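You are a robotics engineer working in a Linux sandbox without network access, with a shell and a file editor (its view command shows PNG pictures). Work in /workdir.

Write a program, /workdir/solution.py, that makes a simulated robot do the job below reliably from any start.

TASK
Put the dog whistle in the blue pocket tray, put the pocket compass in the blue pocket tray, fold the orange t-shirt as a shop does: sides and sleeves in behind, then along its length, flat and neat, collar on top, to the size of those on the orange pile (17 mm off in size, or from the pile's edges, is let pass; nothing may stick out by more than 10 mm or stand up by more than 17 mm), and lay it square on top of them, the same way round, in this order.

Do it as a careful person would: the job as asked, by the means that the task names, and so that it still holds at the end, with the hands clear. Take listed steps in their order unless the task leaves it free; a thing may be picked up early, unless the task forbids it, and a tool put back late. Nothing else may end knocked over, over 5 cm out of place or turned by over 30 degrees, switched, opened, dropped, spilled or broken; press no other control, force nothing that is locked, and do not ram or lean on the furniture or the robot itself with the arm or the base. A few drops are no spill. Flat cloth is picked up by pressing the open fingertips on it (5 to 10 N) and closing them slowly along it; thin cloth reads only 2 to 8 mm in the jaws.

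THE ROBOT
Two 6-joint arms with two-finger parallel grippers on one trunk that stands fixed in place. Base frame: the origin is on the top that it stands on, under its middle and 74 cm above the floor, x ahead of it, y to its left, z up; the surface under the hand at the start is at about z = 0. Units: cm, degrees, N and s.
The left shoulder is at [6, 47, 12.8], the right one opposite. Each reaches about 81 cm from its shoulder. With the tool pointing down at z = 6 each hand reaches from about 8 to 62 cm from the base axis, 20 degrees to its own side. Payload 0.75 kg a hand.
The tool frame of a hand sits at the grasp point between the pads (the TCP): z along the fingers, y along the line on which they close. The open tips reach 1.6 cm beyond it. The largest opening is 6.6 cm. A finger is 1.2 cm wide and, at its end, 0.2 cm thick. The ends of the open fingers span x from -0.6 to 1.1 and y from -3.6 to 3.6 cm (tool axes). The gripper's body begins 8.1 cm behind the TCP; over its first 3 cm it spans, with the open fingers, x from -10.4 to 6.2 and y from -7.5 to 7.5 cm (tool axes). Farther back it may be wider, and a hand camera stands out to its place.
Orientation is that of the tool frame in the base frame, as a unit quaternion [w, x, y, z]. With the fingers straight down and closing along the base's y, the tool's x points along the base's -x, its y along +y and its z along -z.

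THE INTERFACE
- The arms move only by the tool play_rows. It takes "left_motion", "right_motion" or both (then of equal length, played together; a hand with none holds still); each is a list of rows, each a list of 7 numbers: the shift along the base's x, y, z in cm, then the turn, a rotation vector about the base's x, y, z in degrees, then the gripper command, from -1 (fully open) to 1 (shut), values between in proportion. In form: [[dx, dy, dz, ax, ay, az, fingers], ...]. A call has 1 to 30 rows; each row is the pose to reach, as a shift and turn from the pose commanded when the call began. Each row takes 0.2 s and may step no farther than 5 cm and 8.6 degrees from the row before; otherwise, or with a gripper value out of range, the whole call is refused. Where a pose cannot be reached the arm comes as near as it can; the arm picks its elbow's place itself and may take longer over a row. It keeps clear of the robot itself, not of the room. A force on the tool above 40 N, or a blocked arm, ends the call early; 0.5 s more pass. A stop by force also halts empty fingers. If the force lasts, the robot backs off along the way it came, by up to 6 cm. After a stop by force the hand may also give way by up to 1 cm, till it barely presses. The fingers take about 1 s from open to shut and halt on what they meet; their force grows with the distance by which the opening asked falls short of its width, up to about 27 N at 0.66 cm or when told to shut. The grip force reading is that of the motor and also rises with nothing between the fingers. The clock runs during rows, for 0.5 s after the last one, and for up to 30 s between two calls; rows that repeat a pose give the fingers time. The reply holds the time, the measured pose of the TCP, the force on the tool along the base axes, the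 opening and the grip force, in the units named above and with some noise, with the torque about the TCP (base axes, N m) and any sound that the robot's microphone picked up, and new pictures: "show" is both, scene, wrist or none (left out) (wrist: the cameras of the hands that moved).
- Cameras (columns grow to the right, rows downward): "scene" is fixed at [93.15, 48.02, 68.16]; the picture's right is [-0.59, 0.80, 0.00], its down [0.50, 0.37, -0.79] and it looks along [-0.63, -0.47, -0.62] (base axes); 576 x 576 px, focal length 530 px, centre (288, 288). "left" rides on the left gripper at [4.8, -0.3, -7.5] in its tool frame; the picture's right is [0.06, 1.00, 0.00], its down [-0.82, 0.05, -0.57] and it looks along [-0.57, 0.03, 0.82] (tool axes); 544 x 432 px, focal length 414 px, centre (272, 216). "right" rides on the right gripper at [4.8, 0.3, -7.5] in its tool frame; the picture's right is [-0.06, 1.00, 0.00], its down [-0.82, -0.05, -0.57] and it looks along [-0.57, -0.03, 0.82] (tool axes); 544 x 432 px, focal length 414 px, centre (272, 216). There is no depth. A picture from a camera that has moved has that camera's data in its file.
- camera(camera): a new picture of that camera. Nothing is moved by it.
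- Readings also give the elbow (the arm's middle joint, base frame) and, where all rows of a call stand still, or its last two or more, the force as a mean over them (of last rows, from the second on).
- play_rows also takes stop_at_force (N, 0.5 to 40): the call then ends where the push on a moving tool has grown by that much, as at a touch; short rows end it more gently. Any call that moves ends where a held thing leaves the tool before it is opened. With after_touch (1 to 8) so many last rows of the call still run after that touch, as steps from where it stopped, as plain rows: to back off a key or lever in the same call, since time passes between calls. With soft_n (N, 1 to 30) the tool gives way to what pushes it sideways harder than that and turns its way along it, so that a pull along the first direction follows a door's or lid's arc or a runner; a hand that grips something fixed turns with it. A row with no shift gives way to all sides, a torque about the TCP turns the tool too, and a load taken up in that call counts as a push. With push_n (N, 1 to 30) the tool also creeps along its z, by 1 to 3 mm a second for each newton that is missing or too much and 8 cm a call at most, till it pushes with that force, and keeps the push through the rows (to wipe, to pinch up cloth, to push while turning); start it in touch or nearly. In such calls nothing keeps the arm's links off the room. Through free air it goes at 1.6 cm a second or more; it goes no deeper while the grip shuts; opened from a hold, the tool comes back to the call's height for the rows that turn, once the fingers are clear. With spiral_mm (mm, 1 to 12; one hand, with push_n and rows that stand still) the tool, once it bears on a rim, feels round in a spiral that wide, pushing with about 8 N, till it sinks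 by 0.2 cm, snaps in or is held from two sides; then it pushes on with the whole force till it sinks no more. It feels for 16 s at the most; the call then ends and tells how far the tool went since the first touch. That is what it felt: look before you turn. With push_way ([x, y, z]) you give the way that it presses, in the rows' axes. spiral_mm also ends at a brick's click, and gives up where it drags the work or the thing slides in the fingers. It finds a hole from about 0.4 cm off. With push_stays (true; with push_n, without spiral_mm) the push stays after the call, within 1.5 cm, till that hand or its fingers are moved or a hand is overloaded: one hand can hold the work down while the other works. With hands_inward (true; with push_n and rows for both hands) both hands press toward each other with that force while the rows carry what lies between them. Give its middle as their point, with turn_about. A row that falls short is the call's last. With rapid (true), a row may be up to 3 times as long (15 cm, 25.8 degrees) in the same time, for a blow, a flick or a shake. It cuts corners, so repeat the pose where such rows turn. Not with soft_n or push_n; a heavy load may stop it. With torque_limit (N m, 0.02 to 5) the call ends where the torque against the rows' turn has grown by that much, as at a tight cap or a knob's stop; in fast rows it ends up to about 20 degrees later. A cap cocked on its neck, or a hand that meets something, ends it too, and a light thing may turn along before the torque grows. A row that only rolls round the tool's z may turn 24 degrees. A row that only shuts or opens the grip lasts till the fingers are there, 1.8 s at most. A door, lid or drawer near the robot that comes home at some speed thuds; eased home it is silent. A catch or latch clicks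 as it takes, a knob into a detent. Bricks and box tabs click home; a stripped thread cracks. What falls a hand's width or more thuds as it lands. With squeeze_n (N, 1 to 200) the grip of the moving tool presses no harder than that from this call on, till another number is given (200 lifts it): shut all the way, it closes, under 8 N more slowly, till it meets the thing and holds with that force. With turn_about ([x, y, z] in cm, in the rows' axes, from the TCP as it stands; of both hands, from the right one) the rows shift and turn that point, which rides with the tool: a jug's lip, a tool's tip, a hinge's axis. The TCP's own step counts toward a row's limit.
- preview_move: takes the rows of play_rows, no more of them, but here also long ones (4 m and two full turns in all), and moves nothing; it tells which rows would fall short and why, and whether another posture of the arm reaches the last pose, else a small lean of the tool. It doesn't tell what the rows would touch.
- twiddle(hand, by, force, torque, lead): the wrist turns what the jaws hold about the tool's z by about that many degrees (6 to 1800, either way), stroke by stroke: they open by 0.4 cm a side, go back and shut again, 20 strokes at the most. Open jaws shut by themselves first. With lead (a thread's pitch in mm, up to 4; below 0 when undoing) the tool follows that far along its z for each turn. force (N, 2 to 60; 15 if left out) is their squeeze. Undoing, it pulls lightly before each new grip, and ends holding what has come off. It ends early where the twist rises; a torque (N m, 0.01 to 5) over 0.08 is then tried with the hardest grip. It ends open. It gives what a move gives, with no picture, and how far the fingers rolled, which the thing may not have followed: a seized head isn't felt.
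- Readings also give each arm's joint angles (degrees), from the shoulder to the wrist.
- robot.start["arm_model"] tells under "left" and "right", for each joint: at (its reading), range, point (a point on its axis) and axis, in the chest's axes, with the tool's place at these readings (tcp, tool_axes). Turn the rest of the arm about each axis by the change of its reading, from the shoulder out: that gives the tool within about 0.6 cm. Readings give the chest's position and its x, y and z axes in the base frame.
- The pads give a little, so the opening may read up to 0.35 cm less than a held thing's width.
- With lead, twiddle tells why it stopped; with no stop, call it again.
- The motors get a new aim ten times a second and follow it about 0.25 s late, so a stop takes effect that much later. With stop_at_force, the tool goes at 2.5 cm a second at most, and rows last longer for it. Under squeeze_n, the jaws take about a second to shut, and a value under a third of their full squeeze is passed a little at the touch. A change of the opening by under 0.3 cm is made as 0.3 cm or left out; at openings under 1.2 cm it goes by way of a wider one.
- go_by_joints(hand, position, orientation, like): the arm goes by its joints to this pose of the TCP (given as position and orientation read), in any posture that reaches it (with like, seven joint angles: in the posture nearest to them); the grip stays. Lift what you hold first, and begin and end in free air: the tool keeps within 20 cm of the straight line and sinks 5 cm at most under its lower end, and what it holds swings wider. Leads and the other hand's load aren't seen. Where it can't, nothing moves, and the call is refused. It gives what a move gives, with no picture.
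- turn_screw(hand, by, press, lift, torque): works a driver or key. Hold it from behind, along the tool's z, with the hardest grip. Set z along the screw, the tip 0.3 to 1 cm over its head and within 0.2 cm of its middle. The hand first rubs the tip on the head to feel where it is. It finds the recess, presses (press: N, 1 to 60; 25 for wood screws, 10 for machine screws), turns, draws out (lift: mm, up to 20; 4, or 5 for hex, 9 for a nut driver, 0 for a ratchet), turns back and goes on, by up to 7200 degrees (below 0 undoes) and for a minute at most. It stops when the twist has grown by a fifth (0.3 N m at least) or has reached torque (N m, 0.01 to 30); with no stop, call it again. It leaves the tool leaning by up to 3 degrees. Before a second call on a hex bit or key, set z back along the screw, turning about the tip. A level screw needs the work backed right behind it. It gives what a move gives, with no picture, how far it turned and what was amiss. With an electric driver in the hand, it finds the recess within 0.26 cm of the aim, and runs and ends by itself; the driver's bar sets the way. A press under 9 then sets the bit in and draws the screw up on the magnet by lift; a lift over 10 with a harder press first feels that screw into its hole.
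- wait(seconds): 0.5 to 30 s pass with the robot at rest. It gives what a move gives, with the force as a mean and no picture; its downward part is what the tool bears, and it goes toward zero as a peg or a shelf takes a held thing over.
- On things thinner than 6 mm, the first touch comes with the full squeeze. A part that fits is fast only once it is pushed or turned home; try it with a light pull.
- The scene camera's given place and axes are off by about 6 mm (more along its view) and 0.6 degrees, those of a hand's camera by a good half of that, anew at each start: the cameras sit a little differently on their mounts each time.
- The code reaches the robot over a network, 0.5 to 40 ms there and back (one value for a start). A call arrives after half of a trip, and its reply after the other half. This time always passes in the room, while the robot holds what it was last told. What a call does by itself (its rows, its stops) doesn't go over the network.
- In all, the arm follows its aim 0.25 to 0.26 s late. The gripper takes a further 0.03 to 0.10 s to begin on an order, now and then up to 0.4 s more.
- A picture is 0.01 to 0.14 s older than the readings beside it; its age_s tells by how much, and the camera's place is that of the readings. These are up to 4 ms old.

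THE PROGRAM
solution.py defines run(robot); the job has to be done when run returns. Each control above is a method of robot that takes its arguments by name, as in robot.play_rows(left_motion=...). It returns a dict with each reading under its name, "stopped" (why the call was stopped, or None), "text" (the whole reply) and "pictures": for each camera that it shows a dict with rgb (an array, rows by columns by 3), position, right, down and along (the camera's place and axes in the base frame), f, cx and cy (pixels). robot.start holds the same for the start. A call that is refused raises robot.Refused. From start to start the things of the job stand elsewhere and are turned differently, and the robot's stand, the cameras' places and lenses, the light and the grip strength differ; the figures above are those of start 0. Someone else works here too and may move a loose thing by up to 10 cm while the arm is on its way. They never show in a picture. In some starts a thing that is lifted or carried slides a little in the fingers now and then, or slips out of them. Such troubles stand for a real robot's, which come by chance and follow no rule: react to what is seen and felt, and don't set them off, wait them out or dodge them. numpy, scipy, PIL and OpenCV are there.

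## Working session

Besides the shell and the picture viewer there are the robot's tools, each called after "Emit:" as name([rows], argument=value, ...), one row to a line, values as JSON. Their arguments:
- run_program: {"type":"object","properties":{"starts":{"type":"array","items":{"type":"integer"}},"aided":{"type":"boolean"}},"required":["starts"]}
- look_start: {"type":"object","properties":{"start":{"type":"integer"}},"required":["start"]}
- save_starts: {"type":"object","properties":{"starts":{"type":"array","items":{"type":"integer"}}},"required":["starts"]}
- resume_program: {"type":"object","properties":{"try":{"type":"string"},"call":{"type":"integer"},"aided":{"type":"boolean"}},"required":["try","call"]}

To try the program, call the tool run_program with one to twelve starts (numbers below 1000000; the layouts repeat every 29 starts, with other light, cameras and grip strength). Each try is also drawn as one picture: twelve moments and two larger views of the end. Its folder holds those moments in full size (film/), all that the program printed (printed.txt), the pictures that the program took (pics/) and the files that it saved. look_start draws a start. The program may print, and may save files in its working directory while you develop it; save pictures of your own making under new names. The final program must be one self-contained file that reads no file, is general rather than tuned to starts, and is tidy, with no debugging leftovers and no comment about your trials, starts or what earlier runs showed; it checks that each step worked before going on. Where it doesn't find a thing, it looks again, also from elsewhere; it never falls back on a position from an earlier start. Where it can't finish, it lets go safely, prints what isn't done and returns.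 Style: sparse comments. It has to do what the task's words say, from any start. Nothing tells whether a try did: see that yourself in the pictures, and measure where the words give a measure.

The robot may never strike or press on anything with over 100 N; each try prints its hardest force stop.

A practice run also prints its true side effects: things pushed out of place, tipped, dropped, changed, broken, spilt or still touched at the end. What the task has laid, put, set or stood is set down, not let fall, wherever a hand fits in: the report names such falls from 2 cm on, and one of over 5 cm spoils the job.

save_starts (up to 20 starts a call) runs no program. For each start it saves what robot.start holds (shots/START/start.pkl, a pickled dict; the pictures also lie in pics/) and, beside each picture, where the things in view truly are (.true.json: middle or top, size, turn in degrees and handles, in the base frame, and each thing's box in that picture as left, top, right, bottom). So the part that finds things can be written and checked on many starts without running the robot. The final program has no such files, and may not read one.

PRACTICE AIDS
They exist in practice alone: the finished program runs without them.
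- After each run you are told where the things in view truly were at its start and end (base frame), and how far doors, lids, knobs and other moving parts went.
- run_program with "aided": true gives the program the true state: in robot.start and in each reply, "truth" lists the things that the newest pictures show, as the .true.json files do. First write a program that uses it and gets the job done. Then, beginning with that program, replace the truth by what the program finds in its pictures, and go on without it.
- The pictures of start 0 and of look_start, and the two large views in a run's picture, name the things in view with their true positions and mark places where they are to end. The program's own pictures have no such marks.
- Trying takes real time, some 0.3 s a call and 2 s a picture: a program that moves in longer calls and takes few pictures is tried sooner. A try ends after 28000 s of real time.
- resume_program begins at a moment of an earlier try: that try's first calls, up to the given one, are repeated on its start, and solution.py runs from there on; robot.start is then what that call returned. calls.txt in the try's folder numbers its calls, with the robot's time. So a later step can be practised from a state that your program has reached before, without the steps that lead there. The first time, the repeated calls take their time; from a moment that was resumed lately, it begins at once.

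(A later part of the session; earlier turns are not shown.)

Emit:
run_program(starts=[42,43,44,45,46,47,50,51,52,53,54,55], aided=true)

```text
start 42: the program ran to its end; ended at 314 s after 138 calls; force stops 0; side effects: youth tee on the floor; picture: runs/028_start42/film.png
truly, at the start (base frame, cm): dog whistle middle [39.9, -5.5, 0.9], turned 146.0 degrees; blue pocket tray top [28.1, -37.1, 0.4], turned 85.0 degrees; pocket compass middle [19.1, -3.7, 0.9], turned 53.0 degrees; orange t-shirt middle [26.8, 31.5, 2.2], its own corners (two of the hem, then the upper outer ends) [[31.4, 31.2, 0.1], [26.9, 33.1, 2.2], [37.0, 28.3, 0.3], [27.2, 39.6, 0.1]], the middle of its top edge [20.2, 20.7, 0.4], 24% lying open; folded orange t-shirt middle [6.3, -24.0, 3.1], turned 85.0 degrees; folded orange t-shirt middle [5.3, -23.9, 1.0], turned 83.0 degrees; pocket tray middle [28.1, -37.1, 1.4], turned 85.0 degrees
truly, at the end (base frame, cm): dog whistle middle [27.7, -40.4, 1.3], turned -168.0 degrees; blue pocket tray top [28.1, -37.1, 0.4], turned 85.0 degrees; pocket compass middle [28.5, -34.3, 1.3], turned 14.0 degrees; pocket tray middle [28.1, -37.1, 1.4], turned 85.0 degrees; folded orange t-shirt middle [6.3, -24.0, 3.1], turned 85.0 degrees; folded orange t-shirt middle [5.3, -23.9, 1.0], turned 83.0 degrees
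Stopped: the t-shirt is not to be seen.
Not done: folding the t-shirt and laying it square on the pile.

start 43: the program ran to its end; ended at 576 s after 239 calls; force stops 0; side effects: none; picture: runs/028_start43/film.png
truly, at the start (base frame, cm): dog whistle middle [32.5, -3.0, 0.9], turned 153.0 degrees; blue pocket tray top [40.1, -37.0, 0.4], turned 120.0 degrees; pocket compass middle [30.6, 7.0, 0.9], turned 103.0 degrees; orange t-shirt middle [34.6, 36.1, 2.2], its own corners (two of the hem, then the upper outer ends) [[39.1, 35.2, 0.1], [34.9, 37.7, 2.2], [44.3, 31.7, 0.3], [35.8, 44.1, 0.1]], the middle of its top edge [26.8, 26.1, 0.4], 24% lying open; folded orange t-shirt middle [16.5, -22.5, 3.1], turned 73.0 degrees; folded orange t-shirt middle [15.5, -22.7, 1.0], turned 71.0 degrees; pocket tray middle [40.1, -37.0, 1.4], turned 120.0 degrees
truly, at the end (base frame, cm): dog whistle middle [41.1, -39.3, 1.3], turned 172.0 degrees; blue pocket tray top [40.1, -37.0, 0.4], turned 120.0 degrees; pocket compass middle [38.6, -34.5, 1.3], turned 144.0 degrees; orange t-shirt middle [24.8, 21.5, 1.2], its own corners (two of the hem, then the upper outer ends) [[16.5, -5.3, 0.2], [38.0, 11.4, 1.0], [23.8, 37.7, 0.2], [34.8, 18.5, 0.1]], the middle of its top edge [20.3, 36.3, 0.4], 42% lying open; folded orange t-shirt middle [16.6, -22.4, 3.1], turned 77.0 degrees; pocket tray middle [40.1, -37.0, 1.4], turned 120.0 degrees; folded orange t-shirt middle [15.6, -22.4, 1.0], turned 72.0 degrees
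Stopped: the t-shirt could not be spread out.
Not done: folding the t-shirt and laying it square on the pile.

start 44: the program ran to its end; ended at 426 s after 190 calls; force stops 0; side effects: none; picture: runs/028_start44/film.png
truly, at the start (base frame, cm): dog whistle middle [55.8, -3.0, 0.9], turned 157.0 degrees; blue pocket tray top [53.5, -27.2, 0.4], turned 98.0 degrees; pocket compass middle [33.8, -6.7, 0.9], turned -107.0 degrees; orange t-shirt middle [37.4, 24.2, 2.2], its own corners (two of the hem, then the upper outer ends) [[42.0, 23.9, 0.1], [37.5, 25.8, 2.2], [47.6, 21.0, 0.3], [37.7, 32.3, 0.1]], the middle of its top edge [30.9, 13.4, 0.4], 24% lying open; folded orange t-shirt middle [30.6, -31.2, 3.1], turned 102.0 degrees; folded orange t-shirt middle [29.6, -32.4, 1.0], turned 100.0 degrees; pocket tray middle [53.5, -27.2, 1.4], turned 98.0 degrees
truly, at the end (base frame, cm): dog whistle middle [53.7, -31.0, 1.3], turned -153.0 degrees; blue pocket tray top [53.5, -27.2, 0.4], turned 98.0 degrees; pocket compass middle [53.3, -24.7, 1.3], turned -57.0 degrees; orange t-shirt middle [31.6, -30.1, 5.5], its own corners (two of the hem, then the upper outer ends) [[22.4, -35.6, 4.9], [23.5, -25.0, 5.1], [30.6, -34.0, 5.4], [26.8, -26.9, 6.2]], the middle of its top edge [21.3, -31.5, 4.4], 26% lying open; folded orange t-shirt middle [30.2, -28.8, 3.1], turned 94.0 degrees; folded orange t-shirt middle [30.0, -30.5, 1.0], turned 92.0 degrees

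start 45: the program ran to its end; ended at 532 s after 253 calls; force stops 0; side effects: none; picture: runs/028_start45/film.png
truly, at the start (base frame, cm): dog whistle middle [40.7, -12.6, 0.9], turned -43.0 degrees; blue pocket tray top [49.5, -31.9, 0.4], turned 78.0 degrees; pocket compass middle [26.5, 2.8, 0.9], turned -57.0 degrees; orange t-shirt middle [44.4, 37.9, 2.2], its own corners (two of the hem, then the upper outer ends) [[48.6, 35.9, 0.1], [45.1, 39.4, 2.2], [52.7, 31.2, 0.3], [47.7, 45.3, 0.1]], the middle of its top edge [34.3, 30.3, 0.4], 24% lying open; folded orange t-shirt middle [22.0, -25.6, 3.1], turned 86.0 degrees; folded orange t-shirt middle [21.0, -25.5, 1.0], turned 83.0 degrees; pocket tray middle [49.5, -31.9, 1.4], turned 78.0 degrees
truly, at the end (base frame, cm): dog whistle middle [49.1, -35.3, 1.0], turned -163.0 degrees; blue pocket tray top [49.5, -31.9, 0.4], turned 78.0 degrees; pocket compass middle [50.3, -28.9, 1.3], turned -44.0 degrees; orange t-shirt middle [23.1, -25.7, 5.5], its own corners (two of the hem, then the upper outer ends) [[12.8, -30.8, 4.7], [18.0, -19.8, 6.1], [19.0, -28.4, 5.3], [19.4, -21.9, 5.9]], the middle of its top edge [12.3, -27.8, 4.3], 27% lying open; folded orange t-shirt middle [22.1, -24.6, 3.1], turned 86.0 degrees; folded orange t-shirt middle [21.3, -25.2, 1.0], turned 83.0 degrees; pocket tray middle [49.5, -31.9, 1.4], turned 78.0 degrees

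start 46: the program ran to its end; ended at 434 s after 200 calls; force stops 0; side effects: none; picture: runs/028_start46/film.png
truly, at the start (base frame, cm): dog whistle middle [54.2, -5.8, 0.9], turned 111.0 degrees; blue pocket tray top [48.6, -24.8, 0.4], turned 78.0 degrees; pocket compass middle [33.6, 7.9, 0.9], turned 27.0 degrees; orange t-shirt middle [36.1, 34.5, 2.2], its own corners (two of the hem, then the upper outer ends) [[40.5, 33.4, 0.1], [36.4, 36.0, 2.2], [45.5, 29.6, 0.3], [37.8, 42.4, 0.1]], the middle of its top edge [27.7, 25.0, 0.4], 24% lying open
truly, at the end (base frame, cm): dog whistle middle [48.1, -27.2, 1.3], turned 108.0 degrees; blue pocket tray top [48.6, -24.8, 0.4], turned 78.0 degrees; pocket compass middle [49.4, -21.7, 1.3], turned -32.0 degrees; orange t-shirt middle [25.2, -23.5, 5.3], its own corners (two of the hem, then the upper outer ends) [[13.9, -25.4, 4.6], [20.0, -16.9, 5.8], [20.7, -24.4, 5.6], [22.6, -17.0, 6.2]], the middle of its top edge [14.2, -21.7, 4.3], 27% lying open; folded orange t-shirt middle [23.8, -22.7, 3.1], turned 75.0 degrees; folded orange t-shirt middle [23.6, -23.3, 1.0], turned 73.0 degrees; pocket tray middle [48.6, -24.8, 1.4], turned 78.0 degrees

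start 47: the program ran to its end; ended at 586 s after 236 calls; force stops 0; side effects: none; picture: runs/028_start47/film.png
truly, at the start (base frame, cm): dog whistle middle [33.5, -15.6, 0.9], turned 95.0 degrees; blue pocket tray top [53.0, -32.0, 0.4], turned 92.0 degrees; pocket compass middle [47.1, -4.9, 0.9], turned -13.0 degrees; orange t-shirt middle [37.9, 30.6, 2.2], its own corners (two of the hem, then the upper outer ends) [[42.1, 28.9, 0.1], [38.4, 32.1, 2.2], [46.5, 24.4, 0.3], [40.7, 38.2, 0.1]], the middle of its top edge [28.2, 22.4, 0.4], 24% lying open; folded orange t-shirt middle [30.7, -37.2, 3.1], turned 102.0 degrees; folded orange t-shirt middle [29.7, -38.4, 1.0], turned 99.0 degrees; pocket tray middle [53.0, -32.0, 1.4], turned 92.0 degrees
truly, at the end (base frame, cm): dog whistle middle [52.7, -34.8, 1.3], turned 26.0 degrees; blue pocket tray top [53.0, -31.9, 0.4], turned 91.0 degrees; pocket compass middle [52.9, -29.0, 1.3], turned -55.0 degrees; orange t-shirt middle [27.1, 8.9, 0.6], its own corners (two of the hem, then the upper outer ends) [[47.1, -7.4, 0.2], [47.1, 24.3, 0.3], [19.5, 32.0, 0.8], [20.2, -14.4, 1.1]], the middle of its top edge [26.2, 10.0, 0.6], 71% lying open; folded orange t-shirt middle [30.7, -37.2, 3.1], turned 102.0 degrees; folded orange t-shirt middle [29.7, -38.4, 1.0], turned 99.0 degrees; pocket tray middle [53.0, -31.9, 1.4], turned 91.0 degrees
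Stopped: the t-shirt could not be spread out.
Not done: folding the t-shirt and laying it square on the pile.

start 50: the program ran to its end; ended at 425 s after 198 calls; force stops 0; side effects: none; picture: runs/028_start50/film.png
truly, at the start (base frame, cm): dog whistle middle [31.5, -5.3, 0.9], turned -116.0 degrees; blue pocket tray top [51.6, -28.5, 0.4], turned 73.0 degrees; pocket compass middle [48.3, 11.0, 0.9], turned 47.0 degrees; orange t-shirt middle [38.0, 36.8, 2.2], its own corners (two of the hem, then the upper outer ends) [[42.1, 34.7, 0.1], [38.7, 38.3, 2.2], [46.1, 29.9, 0.3], [41.4, 44.2, 0.1]], the middle of its top edge [27.7, 29.4, 0.4], 24% lying open; folded orange t-shirt middle [31.1, -27.0, 3.1], turned 93.0 degrees; folded orange t-shirt middle [30.0, -27.6, 1.0], turned 91.0 degrees; pocket tray middle [51.6, -28.5, 1.4], turned 73.0 degrees
truly, at the end (base frame, cm): dog whistle middle [49.0, -31.0, 1.3], turned -175.0 degrees; blue pocket tray top [50.4, -27.7, 0.4], turned 73.0 degrees; pocket compass middle [50.9, -24.9, 1.3], turned 5.0 degrees; orange t-shirt middle [31.7, -27.0, 5.4], its own corners (two of the hem, then the upper outer ends) [[24.0, -33.0, 4.4], [23.4, -21.4, 5.2], [28.8, -28.2, 5.7], [25.3, -24.4, 6.4]], the middle of its top edge [20.7, -27.1, 4.3], 27% lying open; folded orange t-shirt middle [30.6, -26.8, 3.1], turned 90.0 degrees; folded orange t-shirt middle [29.8, -27.3, 1.0], turned 87.0 degrees; pocket tray middle [50.4, -27.7, 1.4], turned 73.0 degrees

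start 51: the program ran to its end; ended at 519 s after 243 calls; force stops 0; side effects: none; picture: runs/028_start51/film.png
truly, at the start (base frame, cm): dog whistle middle [50.6, 2.1, 0.9], turned 96.0 degrees; blue pocket tray top [51.2, -29.9, 0.4], turned 88.0 degrees; pocket compass middle [43.5, -2.5, 0.9], turned 146.0 degrees; orange t-shirt middle [39.4, 28.1, 2.2], its own corners (two of the hem, then the upper outer ends) [[43.1, 25.4, 0.1], [40.3, 29.4, 2.2], [46.5, 20.1, 0.3], [43.8, 34.9, 0.1]], the middle of its top edge [28.2, 22.1, 0.4], 24% lying open; folded orange t-shirt middle [30.1, -26.9, 3.1], turned 103.0 degrees; folded orange t-shirt middle [29.0, -28.1, 1.0], turned 100.0 degrees; pocket tray middle [51.2, -29.9, 1.4], turned 88.0 degrees
truly, at the end (base frame, cm): dog whistle middle [50.6, -33.9, 1.3], turned -65.0 degrees; blue pocket tray top [50.9, -30.4, 0.4], turned 88.0 degrees; pocket compass middle [51.2, -27.2, 1.3], turned 107.0 degrees; orange t-shirt middle [31.7, -26.3, 5.4], its own corners (two of the hem, then the upper outer ends) [[23.5, -30.2, 5.7], [24.3, -22.9, 5.1], [26.9, -27.4, 4.6], [28.3, -24.0, 6.7]], the middle of its top edge [20.8, -29.8, 4.3], 28% lying open; folded orange t-shirt middle [30.4, -26.3, 3.1], turned 95.0 degrees; folded orange t-shirt middle [29.3, -27.3, 1.0], turned 93.0 degrees; pocket tray middle [50.9, -30.4, 1.4], turned 88.0 degrees

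start 52: the program ran to its end; ended at 511 s after 220 calls; force stops 0; side effects: none; picture: runs/028_start52/film.png
truly, at the start (base frame, cm): dog whistle middle [26.1, -2.5, 0.9], turned 99.0 degrees; blue pocket tray top [36.6, -21.3, 0.4], turned 102.0 degrees; pocket compass middle [14.8, 8.3, 0.9], turned -13.0 degrees; orange t-shirt middle [31.4, 35.8, 2.2], its own corners (two of the hem, then the upper outer ends) [[35.5, 33.5, 0.1], [32.2, 37.2, 2.2], [39.2, 28.5, 0.3], [35.2, 43.0, 0.1]], the middle of its top edge [20.9, 28.8, 0.4], 24% lying open; pocket tray middle [36.6, -21.3, 1.4], turned 102.0 degrees; folded orange t-shirt middle [11.2, -21.4, 3.1], turned 108.0 degrees; folded orange t-shirt middle [10.3, -22.4, 1.0], turned 105.0 degrees
truly, at the end (base frame, cm): dog whistle middle [37.8, -24.0, 1.3], turned 31.0 degrees; blue pocket tray top [36.6, -21.3, 0.4], turned 102.0 degrees; pocket compass middle [36.0, -18.6, 1.3], turned -33.0 degrees; orange t-shirt middle [12.3, -21.1, 5.6], its own corners (two of the hem, then the upper outer ends) [[2.9, -27.2, 4.4], [5.1, -17.4, 4.9], [6.3, -20.6, 7.1], [7.1, -19.0, 7.0]], the middle of its top edge [2.8, -23.3, 4.3], 26% lying open; folded orange t-shirt middle [11.7, -21.1, 3.1], turned 93.0 degrees; folded orange t-shirt middle [10.5, -21.7, 1.0], turned 91.0 degrees; pocket tray middle [36.6, -21.3, 1.4], turned 102.0 degrees

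start 53: the program ran to its end; ended at 465 s after 217 calls; force stops 0; side effects: none; picture: runs/028_start53/film.png
truly, at the start (base frame, cm): dog whistle middle [48.0, -32.0, 0.9], turned 93.0 degrees; blue pocket tray top [52.6, -47.9, 0.4], turned 76.0 degrees; pocket compass middle [27.7, -20.2, 0.9], turned 90.0 degrees; orange t-shirt middle [39.6, 18.3, 2.2], its own corners (two of the hem, then the upper outer ends) [[43.3, 15.6, 0.1], [40.6, 19.6, 2.2], [46.5, 10.2, 0.3], [44.2, 25.0, 0.1]], the middle of its top edge [28.3, 12.7, 0.4], 24% lying open; folded orange t-shirt middle [31.5, -52.4, 3.1], turned 87.0 degrees; folded orange t-shirt middle [30.5, -52.4, 1.0], turned 84.0 degrees; pocket tray middle [52.6, -47.9, 1.4], turned 76.0 degrees
truly, at the end (base frame, cm): dog whistle middle [51.9, -50.6, 1.3], turned 179.0 degrees; blue pocket tray top [52.6, -47.9, 0.4], turned 76.0 degrees; pocket compass middle [53.0, -44.8, 1.3], turned 100.0 degrees; orange t-shirt middle [33.1, -51.4, 5.5], its own corners (two of the hem, then the upper outer ends) [[25.0, -56.0, 4.4], [25.3, -46.8, 4.5], [31.0, -53.1, 4.7], [26.7, -47.5, 6.2]], the middle of its top edge [21.8, -50.3, 4.3], 27% lying open; folded orange t-shirt middle [31.8, -52.0, 3.1], turned 86.0 degrees; folded orange t-shirt middle [30.8, -51.9, 1.0], turned 83.0 degrees; pocket tray middle [52.6, -47.9, 1.4], turned 76.0 degrees

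start 54: the program ran to its end; ended at 421 s after 191 calls; force stops 0; side effects: none; picture: runs/028_start54/film.png
truly, at the start (base frame, cm): dog whistle middle [46.9, -4.9, 0.9], turned 84.0 degrees; blue pocket tray top [52.1, -32.1, 0.4], turned 89.0 degrees; pocket compass middle [34.8, 9.4, 0.9], turned 146.0 degrees; orange t-shirt middle [34.7, 35.2, 2.2], its own corners (two of the hem, then the upper outer ends) [[38.3, 32.3, 0.1], [35.7, 36.4, 2.2], [41.1, 26.7, 0.3], [39.6, 41.6, 0.1]], the middle of its top edge [23.1, 30.1, 0.4], 24% lying open; folded orange t-shirt middle [29.8, -26.2, 3.1], turned 103.0 degrees; folded orange t-shirt middle [28.8, -27.4, 1.0], turned 100.0 degrees; pocket tray middle [52.1, -32.1, 1.4], turned 89.0 degrees
truly, at the end (base frame, cm): dog whistle middle [52.2, -34.8, 1.3], turned 25.0 degrees; blue pocket tray top [52.1, -32.1, 0.4], turned 89.0 degrees; pocket compass middle [52.1, -29.1, 1.3], turned 156.0 degrees; orange t-shirt middle [30.5, -26.2, 5.3], its own corners (two of the hem, then the upper outer ends) [[23.8, -33.8, 4.4], [22.3, -22.0, 5.0], [27.8, -29.0, 4.9], [24.9, -27.4, 5.8]], the middle of its top edge [19.2, -27.5, 4.3], 29% lying open; folded orange t-shirt middle [30.1, -26.4, 3.1], turned 96.0 degrees; folded orange t-shirt middle [28.9, -27.3, 1.0], turned 94.0 degrees; pocket tray middle [52.1, -32.1, 1.4], turned 89.0 degrees
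Stopped: the t-shirt lies on the pile, but 21 mm off its edges.
Not done: folding the t-shirt and laying it square on the pile.

start 55: the program ran to its end; ended at 662 s after 307 calls; force stops 0; side effects: none; picture: runs/028_start55/film.png
truly, at the start (base frame, cm): dog whistle middle [54.9, -11.5, 0.9], turned 106.0 degrees; blue pocket tray top [51.5, -28.6, 0.4], turned 99.0 degrees; pocket compass middle [41.0, 1.8, 0.9], turned 126.0 degrees; orange t-shirt middle [37.9, 42.4, 2.2], its own corners (two of the hem, then the upper outer ends) [[42.2, 40.6, 0.1], [38.5, 43.9, 2.2], [46.6, 36.1, 0.3], [40.8, 50.0, 0.1]], the middle of its top edge [28.3, 34.2, 0.4], 24% lying open; folded orange t-shirt middle [28.7, -23.6, 3.1], turned 87.0 degrees; folded orange t-shirt middle [27.7, -23.7, 1.0], turned 85.0 degrees; pocket tray middle [51.5, -28.6, 1.4], turned 99.0 degrees
truly, at the end (base frame, cm): dog whistle middle [52.2, -33.0, 1.3], turned -36.0 degrees; blue pocket tray top [51.5, -28.6, 0.4], turned 99.0 degrees; pocket compass middle [51.0, -25.4, 1.3], turned 159.0 degrees; orange t-shirt middle [29.9, -24.6, 5.4], its own corners (two of the hem, then the upper outer ends) [[19.5, -27.7, 4.7], [22.6, -18.1, 5.0], [25.1, -25.8, 4.8], [24.2, -22.9, 5.5]], the middle of its top edge [18.7, -23.8, 4.3], 27% lying open; folded orange t-shirt middle [28.7, -24.6, 3.1], turned 82.0 degrees; folded orange t-shirt middle [28.0, -23.7, 1.0], turned 82.0 degrees; pocket tray middle [51.5, -28.6, 1.4], turned 99.0 degrees
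```

```bash
cd /workdir
for k in 42 43 44 45 46 47 50 51 52 53 54 55; do echo "== $k: $(grep -E '^\* t=' runs/028_start$k/log.txt | grep -E ' (shake_out|lay_by_cuffs|lay_by_hem|fetch|fold_right|fold_left|fold_length|lay_on_pile|take_off|misfit|slide_pile|give_up_hold|as_half|as_strip|as_packet) ' | awk '{n=$3; f=($0 ~ /FAILED/)?"!":""; if ($3 ~ /^as_/) {if ($NF=="None") printf "%s=None ", n} else if ($3=="misfit") printf "misfit=%s ", $NF; else printf "%s%s ", n, f}')"; done; OMP_NUM_THREADS=1 python tools/close.py view/a.png 3 028 44,45,46,50,51,52,53,54,55
```

```text
== 42: shake_out lay_by_hem fold_right fold_left fold_length give_up_hold 
== 43: shake_out! give_up_hold shake_out lay_by_hem fold_right fold_left fold_length slide_pile lay_on_pile! give_up_hold as_packet=None give_up_hold take_off slide_pile shake_out! give_up_hold shake_out give_up_hold 
== 44: shake_out lay_by_hem fold_right fold_left fold_length slide_pile lay_on_pile misfit=0.6 slide_pile give_up_hold 
== 45: shake_out shake_out lay_by_hem fold_right fold_left fold_length slide_pile lay_on_pile misfit=1.2 slide_pile give_up_hold 
== 46: shake_out lay_by_cuffs lay_by_hem fold_right fold_left fold_length slide_pile lay_on_pile misfit=0.8 slide_pile give_up_hold 
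== 47: shake_out lay_by_cuffs shake_out! give_up_hold shake_out lay_by_cuffs lay_by_hem lay_by_hem shake_out shake_out lay_by_cuffs give_up_hold 
== 50: shake_out lay_by_hem fold_right fold_left fold_length slide_pile lay_on_pile misfit=1.7 slide_pile give_up_hold 
== 51: shake_out shake_out lay_by_hem fold_right fold_left fold_length slide_pile lay_on_pile misfit=0.8 slide_pile give_up_hold 
== 52: shake_out lay_by_cuffs lay_by_hem lay_by_hem lay_by_hem fold_right fold_left fold_length slide_pile lay_on_pile misfit=0.1 slide_pile give_up_hold 
== 53: shake_out lay_by_hem fold_right fold_left fold_length slide_pile lay_on_pile misfit=1.3 slide_pile give_up_hold 
== 54: shake_out lay_by_hem fold_right fold_left fold_length slide_pile lay_on_pile misfit=2.1 slide_pile give_up_hold 
== 55: shake_out lay_by_cuffs lay_by_hem fold_right as_half=None shake_out lay_by_cuffs lay_by_hem fold_right fold_left fold_length slide_pile lay_on_pile misfit=1.4 slide_pile give_up_hold 
```

View /workdir/view/a.png

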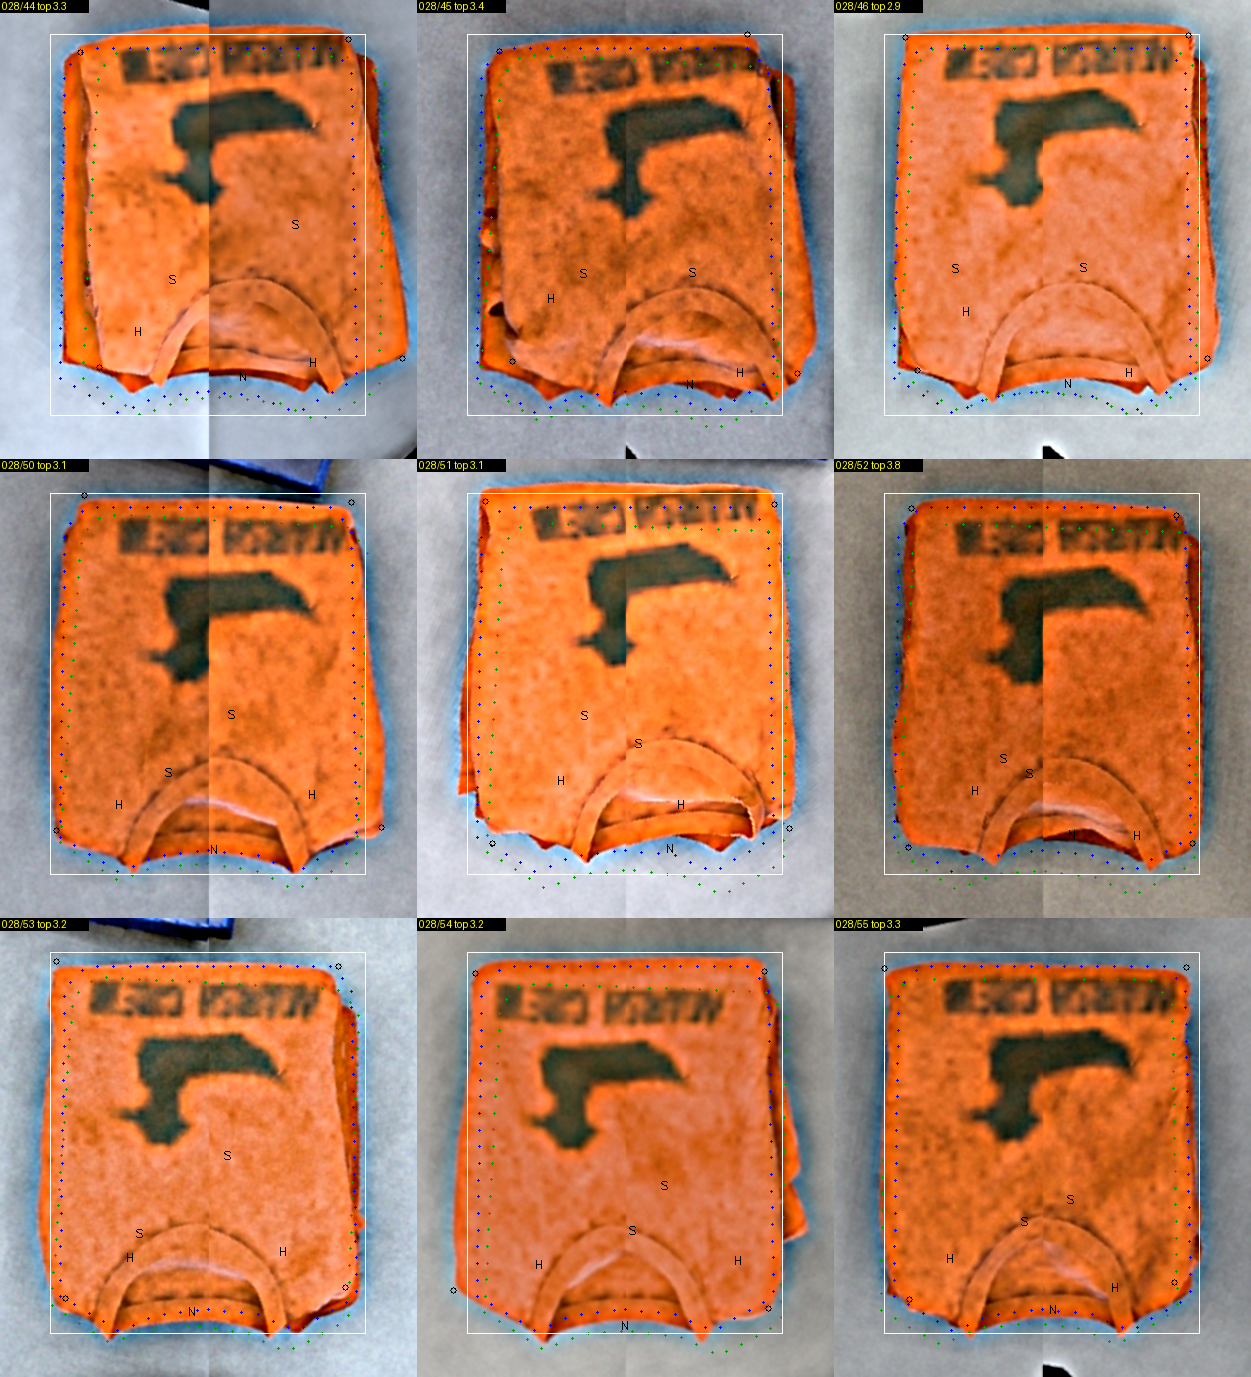

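```bash
cd /workdir; cat tools/chain.py | head -30; awk '/fold_right/{f=1} f' runs/028_start42/log.txt | cut -c1-260 | head -50; OMP_NUM_THREADS=1 python tools/chain.py view/a.png 028 42,43,54,44
```

```text
"""chain.py OUT RUN STARTS [px] [stages]: for each finished packet the spread, half, strip and packet views, one column each"""
exec(open('/workdir/tools/lib.py').read())
out,run,starts=sys.argv[1:4];px=float(sys.argv[4]) if len(sys.argv)>4 else 5;want=(sys.argv[5] if len(sys.argv)>5 else 'left,length').split(',')
BOX=dict(hem=((7,59),(-25,38)),right=((7,59),(-12,30)),left=((7,59),(-11,13)),length=((29,59),(-11,13)))
cols=[]
for r in run.split('+'):
  for d in dirs(r,starts):
    groups=[];cur=[];last={};tag=''
    for l in open(d+'/log.txt'):
        m=re.match(r'   shot (\d+) \w+ ([a-z]+)',l)
        if m: cur.append(int(m[1]));tag=m[2]
        elif l.startswith('* t='):
            if ' look_over' in l and cur:
                last[tag]=cur
                if tag=='length': groups.append(dict(last))
            cur=[]
    for G in groups:
        col=[]
        for name in want:
            P=None
            for j in G[name][::-1]:
                sh=shot_of(pickle.load(open(d+f'/shot{j:03d}.pkl','rb')));z=dict(hem=.4,right=.6,left=1,length=1.5)[name];Q=Plan(sh,*BOX[name],px,z)
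                if P is None: P=Q;continue
                sh.rgb=np.repeat(255*np.uint8(~grown(sh.hidden(),4))[...,None],3,2);M=Plan(sh,*BOX[name],px,z).im[...,0]>200
                P.im[M]=Q.im[M]
            g=np.log(P.im.astype(np.float32).mean(-1)+4);P.im=np.uint8(np.clip(P.im*np.exp(1.5*(g-blur(g,px*1.2)))[...,None],0,255))
            if not col: cv2.putText(P.im,f"{d.split('start')[1]} #{G[name][0]}",(2,12),0,.45,(0,0,255))
            col.append(P.im)
        w=max(c.shape[1] for c in col);cols.append(np.vstack([np.pad(c,((0,2),(0,w-c.shape[1]+2),(0,0))) for c in col]))
n=max(1,1500//cols[0].shape[1]);rows=[np.hstack(cols[i:i+n]) for i in range(0,len(cols),n)]
* t=213.1 fold_right Sheet(area 1193 ink 0) Lie([54.2  3.2] 179) -> None
 t=235.6 r=1158 move l p=[23.2 15.7 52. ] e=[-0.5  0.2  0.2] tr=[ 0.8 -1.1  0.7] F=[ -5.   4. -12.] w=6.6 | r p=[ 24.1 -39.6  32.4] e=[0.1 0.4 0.4] tr=[2.2 0.7 1.8] F=[ 0.  0. -6.] w=6.6
   shot 23 left right1 t=236.6
 t=240.3 r=1166 move l p=[23.6 41.5 32.4] e=[-0.4 -0.5  0.4] tr=[ 1.  -0.9  0.5] F=[ 6. -2.  7.] w=6.6 | r p=[ 23.1 -17.7  51.8] e=[-0.3 -0.3  0.1] tr=[2.3 0.8 1.7] F=[ -3.  -6. -14.] w=6.6
   shot 24 right right1 t=241.3
* t=232.9 look_over [33. -1.] 64 0.4 -> Sheet(area 812 ink 0)
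*    lie Lie([32.1 33.7] 265) match 0.43 hem 0.79 Box([30.2  2.4] 180 [35.5 25.2])
   shirt {'centre': [36.0, 1.0, 0.1], 'size': None, 'yaw': None, 'own_corners': [[13.6, -0.2, 1.4], [15.9, 13.5, 1.6], [49.0, 10.1, -0.9], [45.0, 1.8, 2.1]], 'neck': [48.0, -3.9, -7.6], 'lies_open': 0.57, 'top_z': 4.0}
* t=241.3 right_edge Sheet(area 812 ink 0) Lie([56.1 -3.4] 176) -> (-7.3 -7.4)
* t=241.3 as_half Sheet(area 812 ink 0) -> Lie([56.1 -3.4] 176)
* t=241.3 right_edge Sheet(area 812 ink 0) Lie([56.1 -3.4] 176) -> (-7.3 -7.4)
 t=249.5 r=1180 move l p=[47.8 14.4  4.5] e=[-0.1 -0.1  0.1] tr=[ 1.  -0.9  0.5] F=[ 3. -2.  4.] w=3.84 | r p=[15.8 13.7  5.1] e=[0.1 0.3 0.6] tr=[2.3 0.7 1.5] F=[1. 5. 5.] w=3.78
 t=251.8 r=1227 push l p=[48.5 13.   0.6] e=[0. 0. 0.] tr=[ 1.  -0.9  0.5] F=[-12.  10.  -0.] w=0.34 | r p=[16.5 12.4  1.9] e=[0. 0. 0.] tr=[2.3 0.7 1.5] F=[ 2. 23.  8.] w=0.22
 t=256.7 r=1308 move l p=[46.4  0.6  2.7] e=[-0.2  0.   0.4] tr=[ 1.  -0.9  0.5] F=[ 3. -4.  5.] w=0.31 | r p=[15.9  2.8  2.2] e=[-0.1 -0.4 -0.1] tr=[2.3 0.7 1.5] F=[1. 7. 2.] w=0.22
 t=257.4 r=1316 settle l p=[46.4  0.6  2.6] e=[-0.2  0.   0.3] tr=[ 1.2 -0.9  0.5] F=[-7. 12.  4.] w=0.31 | r p=[15.9  2.9  2.2] e=[-0.1 -0.4 -0.1] tr=[2.4 1.1 1.5] F=[  0. -12.   1.] w=0.22
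 t=260.8 r=1352 move l p=[46.1 -0.6 10.4] e=[-0.1 -0.2 -0.9] tr=[ 1.3 -0.8  0.8] F=[-0.  1. -5.] w=1.83 | r p=[15.3  2.4 10.5] e=[ 0.1  0.1 -0.8] tr=[2.4 1.1 1.8] F=[ 1. -1. -7.] w=1.83
* t=241.3 fold_left Sheet(area 812 ink 0) Lie([56.1 -3.4] 176) -> None
 t=263.4 r=1361 move l p=[17.9  4.8 45. ] e=[-0.1  0.1  0.7] tr=[ 1.3 -0.8  0.6] F=[ 1. -1. -5.] w=6.57 | r p=[ 23.7 -39.4  31.6] e=[-0.3  0.6 -0.4] tr=[2.5 0.8 1.9] F=[-2. -2. -8.] w=6.6
   shot 25 left left1 t=264.5
 t=267.8 r=1369 move l p=[23.9 41.9 32.6] e=[-0.1 -0.1  0.6] tr=[ 1.4 -0.8  0.3] F=[ 6. -2.  5.] w=6.57 | r p=[ 8.3 -1.5 40.6] e=[ 0.1 -0.5  0.1] tr=[2.4 1.  1.9] F=[  0. -12. -11.] w=6.6
   shot 26 right left1 t=268.9
* t=260.8 look_over [33. -1.] 56 1.0 -> Sheet(area 568 ink 0)
*    lie Lie([31.4 34.6] 267) match 0.39 hem 0.83 Box([30.8 -0.3] 179 [34.8 17.3])
   shirt {'centre': [36.5, -0.4, 0.5], 'size': None, 'yaw': None, 'own_corners': [[14.1, 0.3, 1.5], [15.5, 2.6, 1.6], [48.4, 2.5, 1.5], [45.7, 2.1, 1.5]], 'neck': [47.8, -2.0, -7.1], 'lies_open': 0.42, 'top_z': 4.5}
   pile [6.3, -24.0, 3.1] 85.0
* t=268.9 as_strip Sheet(area 568 ink 0) -> Box([35.9 -0.5] 177 [44.3 17.1])
 t=275.7 r=1382 move l p=[15.3  7.4  4.8] e=[0.1 0.1 0.3] tr=[ 1.3 -0.8  0.2] F=[ 2. -1.  4.] w=4.0 | r p=[14.4 -6.4  4.5] e=[-0.  -0.4  0.1] tr=[2.4 1.  1.9] F=[1. 2. 5.] w=3.97
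 t=277.2 r=1393 settle l p=[15.2  7.3  4.5] e=[-0.1  0.   0. ] tr=[ 1.3 -0.9  0.2] F=[0. 1. 4.] w=4.0 | r p=[14.4 -5.9  4.2] e=[ 0.   0.1 -0.3] tr=[2.6 1.9 1.9] F=[ -2. -10.  -0.] w=3.97
 t=279.4 r=1420 push l p=[16.8  6.8  1.9] e=[0. 0. 0.] tr=[ 1.3 -0.9  0.2] F=[-6.  8.  8.] w=0.4 | r p=[16.1 -5.1  2.2] e=[0. 0. 0.] tr=[2.6 1.9 1.9] F=[-4. -4. 11.] w=0.25
 t=284.8 r=1488 move l p=[53.   5.2  3.1] e=[-0.1  0.3 -0.3] tr=[ 1.3 -0.9  0.2] F=[ 2. -2.  4.] w=0.4 | r p=[52.9 -8.8  2.8] e=[-0.1 -0.5 -0.6] tr=[2.6 1.9 1.9] F=[-16.  -8.  -0.] w=0.25
 t=286.4 r=1501 settle l p=[53.3  5.1  2.6] e=[ 0.2  0.2 -0.8] tr=[ 1.5 -1.6  0.2] F=[-17.  12.  -0.] w=0.4 | r p=[53.2 -8.2  2.8] e=[ 0.2  0.1 -0.5] tr=[2.3 2.7 1.9] F=[0. 0. 1.] w=0.25
 t=289.2 r=1537 move l p=[55.3  4.6 11.1] e=[ 0.3 -0.2 -1.3] tr=[ 1.4 -1.5  0.7] F=[ 7. -6. -3.] w=1.8 | r p=[54.6 -8.4 10.9] e=[-0.2  0.1 -1.5] tr=[2.4 2.7 2.4] F=[19. 11. -0.] w=1.86
* t=268.9 fold_length Sheet(area 568 ink 0) Box([35.9 -0.5] 177 [44.3 17.1]) -> None
 t=292.1 r=1545 move l p=[39.2  3.9 36.3] e=[ 0.2 -0.2 -0.2] tr=[ 1.3 -1.5  0.8] F=[ 2. -0. -5.] w=6.6 | r p=[ 23.6 -39.6  32.4] e=[-0.4  0.4  0.4] tr=[2.5 2.5 2.2] F=[4. 2. 4.] w=6.6
   shot 27 left length1 t=293.1
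 t=296.2 r=1551 move l p=[25.9 47.4 52.4] e=[-0.6 -0.6  0.6] tr=[ 1.5 -1.2  0.5] F=[ -3.  -1. -14.] w=6.6 | r p=[ 23.5 -40.1  32.4] e=[-0.5 -0.1  0.4] tr=[2.7 2.6 2.1] F=[4. 4. 7.] w=6.6
   shot 28 left length1 t=297.2
 t=300.4 r=1558 move l p=[22.2 22.2 51.5] e=[ 0.2  1.1 -0.2] tr=[ 1.4 -1.6  0.6] F=[0. 0. 6.] w=6.6 | r p=[ 23.6 -40.1  32.3] e=[-0.4 -0.1  0.3] tr=[2.9 2.6 2. ] F=[3. 2. 6.] w=6.6
   shot 29 left length1 t=301.5
 t=306.4 r=1566 move l p=[23.8 41.7 32.5] e=[-0.2 -0.3  0.5] tr=[ 1.5 -1.5  0.4] F=[ 0. -1.  4.] w=6.6 | r p=[ 25.3 -27.2  54.1] e=[ 0.1 -0.3 -0.1] tr=[2.9 2.7 2. ] F=[ -1.  -6. -18.] w=6.6
   shot 30 right length1 t=307.4
* t=289.2 look_over [43. -1.] 46 1.5 FAILED the t-shirt is not to be seen
 t=309.4 r=1570 move l p=[23.8 41.9 32.2] e=[-0.2 -0.1  0.2] tr=[ 1.6 -1.5  0.3] F=[ 1. -1.  4.] w=6.6
 t=310.1 r=1571 move l p=[23.8 42.  32.2] e=[-0.2 -0.   0.2] tr=[ 1.6 -1.5  0.3] F=[ 0. -2.  5.] w=6.6
 t=311.3 r=1572 move r p=[ 25.3 -27.1  54.3] e=[ 0.  -0.2  0. ] tr=[2.9 2.8 2. ] F=[ -1.  -8. -18.] w=6.6
 t=314.5 r=1576 move r p=[ 23.8 -39.8  32. ] e=[-0.2  0.2 -0. ] tr=[2.9 2.7 2. ] F=[6. 3. 7.] w=6.6
* t=307.4 give_up_hold -> None
```

```bash
cd /workdir; OMP_NUM_THREADS=1 python tools/chain.py view/a.png 028 43,44,45,46,50,51,52,53,54,55 5 right,left,length; awk '/lay_on_pile|fold_length/{f=1} f' runs/028_start43/log.txt | cut -c1-240 | sed -n 1,45p
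```

```text
* t=334.0 fold_length Sheet(area 698 ink 0) Box([34.6  1.3] 174 [44.3 17.3]) -> None
 t=355.4 r=2257 move l p=[40.3  4.4 36.2] e=[ 0.1 -0.3 -0.3] tr=[ 2.3 -2.4  1.5] F=[ 0.  0. -8.] w=6.57 | r p=[ 23.5 -39.7  32.3] e=[-0.5  0.3  0.3] tr=[2.5 3.1 3. ] F=[5. 3. 6.] w=6.6
   shot 32 left length1 t=356.5
 t=360.7 r=2265 move l p=[23.9 41.9 32.5] e=[-0.1 -0.1  0.5] tr=[ 2.4 -2.4  1.3] F=[ 7. -3.  6.] w=6.57 | r p=[45.  -1.5 34.8] e=[-0.2 -0.3 -0. ] tr=[2.6 3.2 3.1] F=[-13. -12.  -8.] w=6.6
   shot 33 right length1 t=361.7
* t=352.6 look_over [44.3 -0.4] 46 1.5 -> Sheet(area 339 ink 0)
*    lie Lie([ 49.5 -35. ] 88) match 0.36 hem 0.94 Box([45.  -0.2] 178 [21.1 17.2])
   shirt {'centre': [44.7, -0.1, 1.4], 'size': None, 'yaw': None, 'own_corners': [[54.2, -1.3, 2.2], [54.9, 0.8, 0.7], [45.7, -3.9, 1.9], [48.2, 1.3, 0.4]], 'neck': [55.2, 0.2, 0.2], 'lies_open': 0.24, 'top_z': 4.1}
* t=361.7 as_packet Sheet(area 339 ink 0) -> Box([45.7 -0.2] 177 [22. 17.])
 t=363.2 r=2270 move l p=[23.7 42.2 32.3] e=[-0.3  0.2  0.3] tr=[ 2.5 -2.5  1.2] F=[ 6. -3.  7.] w=6.57
 t=365.6 r=2273 move r p=[ 16.3 -22.8  35.4] e=[0.2 0.2 0.3] tr=[2.5 3.2 2.9] F=[4. 5. 6.] w=6.6
   shot 34 right length1 t=366.6
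* t=363.2 see_pile Box([ 16.1 -22.9] -18 [22.9 18.9]) -> Box([ 15.9 -23.1] -14 [22.9 18.9])
 t=374.4 r=2291 move l p=[23.7 42.2 32.2] e=[-0.3  0.2  0.2] tr=[ 2.6 -2.5  1.2] F=[ 4. -1.  6.] w=6.57 | r p=[ 15.8 -23.1   8.8] e=[-0.1  0.   0.2] tr=[2.5 3.2 2.8] F=[1. 1. 5.] w=6.6
 t=379.4 r=2305 push r p=[19.9  1.3  5. ] e=[0. 0. 0.] tr=[2.5 3.2 2.8] F=[ -4. -19.  13.] w=6.6
 t=380.4 r=2307 move r p=[19.6  1.2 16.4] e=[-0.3 -0.1 -1.6] tr=[2.6 3.2 3.3] F=[ 1.  0. -5.] w=6.6
* t=366.6 slide_pile Box([ 15.9 -23.1] -14 [22.9 18.9]) Box([19.8  1.1] -9 [22.9 18.9]) (Box([ 39.  -37.4] 120 [15.1 10.1]) Box([45.7 -0.2] 177 [22. 17.])) -> None
 t=383.1 r=2312 move r p=[19.7  0.8 34.1] e=[-0.  -0.2 -1. ] tr=[2.7 3.3 3.7] F=[ 1.  1. -5.] w=6.6
   shot 35 right bring1 t=384.1
* t=380.4 see_pile Box([19.8  1.1] -9 [22.9 18.9]) -> Box([20.   1.3] -9 [22.9 18.9])
* t=366.6 bring_pile Box([ 15.9 -23.1] -14 [22.9 18.9]) Box([19.8  1.1] -9 [22.9 18.9]) (Box([ 39.  -37.4] 120 [15.1 10.1]) Box([45.7 -0.2] 177 [22. 17.])) -> Box([20.   1.3] -9 [22.9 18.9])
 t=391.3 r=2332 move l p=[36.5  6.8  4.5] e=[ 0.1 -0.1  0. ] tr=[ 2.5 -2.5  1.1] F=[ 2. -3.  5.] w=4.6 | r p=[35.8 -7.3  4.6] e=[-0.1 -0.1  0.1] tr=[2.7 3.3 3.7] F=[2. 2. 4.] w=4.64
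 t=394.4 r=2413 push l p=[38.6  6.2  2.5] e=[0. 0. 0.] tr=[ 2.5 -2.5  1.1] F=[-9.  7.  9.] w=0.68 | r p=[37.8 -6.4  2.3] e=[0. 0. 0.] tr=[2.7 3.3 3.7] F=[-10.  -8.  11.] w=0.74
 t=398.6 r=2495 move l p=[44.6  8.1 21.2] e=[0. 0. 0.] tr=[0. 0. 0.] F=[-5.  4. -4.] w=0.64 | r p=[43.1 -8.2 21.2] e=[0. 0. 0.] tr=[0. 0. 0.] F=[-0. -0. -0.] w=0.0
   STOP stopped in row 12 (right hand): the held thing left the tool; the commanded pose is now the measured one
* t=384.1 lay_on_pile Sheet(area 339 ink 0) Box([45.7 -0.2] 177 [22. 17.]) Box([20.   1.3] -9 [22.9 18.9]) 0.4 FAILED an arm was stopped
 t=400.1 r=2507 move r p=[43.  -8.2 21.9] e=[-0.1 -0.   0.7] tr=[ 0.   0.  -0.3] F=[15. 12.  4.] w=4.0
 t=401.7 r=2520 move r p=[ 23.7 -39.8  33.2] e=[-0.3  0.2  1.2] tr=[ 0.1 -0.1 -0.7] F=[6. 4. 7.] w=6.58
 t=404.7 r=2549 move l p=[31.8 30.   5.9] e=[-0.2 -0.   1.8] tr=[0. 0. 0.] F=[ 2. -0.  7.] w=0.64
 t=406.7 r=2570 move l p=[31.7 29.9 14.4] e=[-0.3 -0.1  1.3] tr=[ 0.1  0.  -0.5] F=[-0. -1. -7.] w=1.85
* t=398.6 give_up_hold (32 30) -> None
 t=409.8 r=2581 move l p=[41.2  4.8 37.5] e=[-0.2  0.1  0.9] tr=[ 0.2  0.  -0.9] F=[-11.  16. -16.] w=6.59 | r p=[ 23.6 -40.2  32.7] e=[-0.4 -0.2  0.7] tr=[ 0.3  0.  -1. ] F=[6. 2. 8.] w=6.58
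   shot 36 left lay1 t=410.9
 t=413.9 r=2587 move l p=[25.4 47.7 52.4] e=[-1.  -0.3  0.7] tr=[ 0.6  0.1 -1.1] F=[ -5.   0. -17.] w=6.59 | r p=[ 23.6 -40.2  32.6] e=[-0.4 -0.2  0.6] tr=[ 0.5  0.1 -1.2] F=[5. 4. 7.] w=6.58
   shot 37 left lay1 t=414.9
* t=406.7 look_over [45.7 -0.2] 46 1.5 -> Sheet(area 222 ink 3)
*    lie Lie([64.8 12.2] 143) match 0.26 hem 0.44 Box([31.4 28.6] 35 [17.2 16.9])
   shirt {'centre': [31.6, 28.5, 2.9], 'size': None, 'yaw': None, 'own_corners': [[31.8, 29.6, 0.3], [33.5, 31.4, 0.1], [28.9, 25.0, 1.2], [29.7, 31.8, 0.8]], 'neck': [33.3, 32.2, 0.1], 'lies_open': 0.17, 'top_z': 9.3}
* t=414.9 as_packet Sheet(area 222 ink 3) -> None
 t=418.4 r=2595 move l p=[20.  23.3 51.9] e=[0.4 0.8 0.2] tr=[ 0.5 -0.2 -1.2] F=[ 0. -0.  8.] w=6.59
   shot 38 left off1 t=419.4
 t=428.9 r=2616 move l p=[24.7 26.8  4.8] e=[ 0.3 -0.1  0.4] tr=[ 0.5 -0.2 -1.2] F=[ 2. -1.  6.] w=4.13 | r p=[ 23.7 -40.2  32.4] e=[-0.3 -0.2  0.4] tr=[ 0.6  0.2 -1.4] F=[4. 2. 7.] w=6.58
 t=431.1 r=2650 push l p=[26.4 26.6  2.4] e=[0. 0. 0.] tr=[ 0.5 -0.2 -1.2] F=[-10.   6.  13.] w=0.59
 t=434.4 r=2681 move l p=[26.1 27.  48. ] e=[-0.4  0.4 -0. ] tr=[ 0.6 -0.4 -1.2] F=[ -5.   5. -17.] w=0.56
 t=435.5 r=2689 move r p=[ 23.8 -40.1  32.3] e=[-0.2 -0.1  0.3] tr=[ 0.7  0.3 -1.5] F=[ 3. -1.  5.] w=6.58
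```

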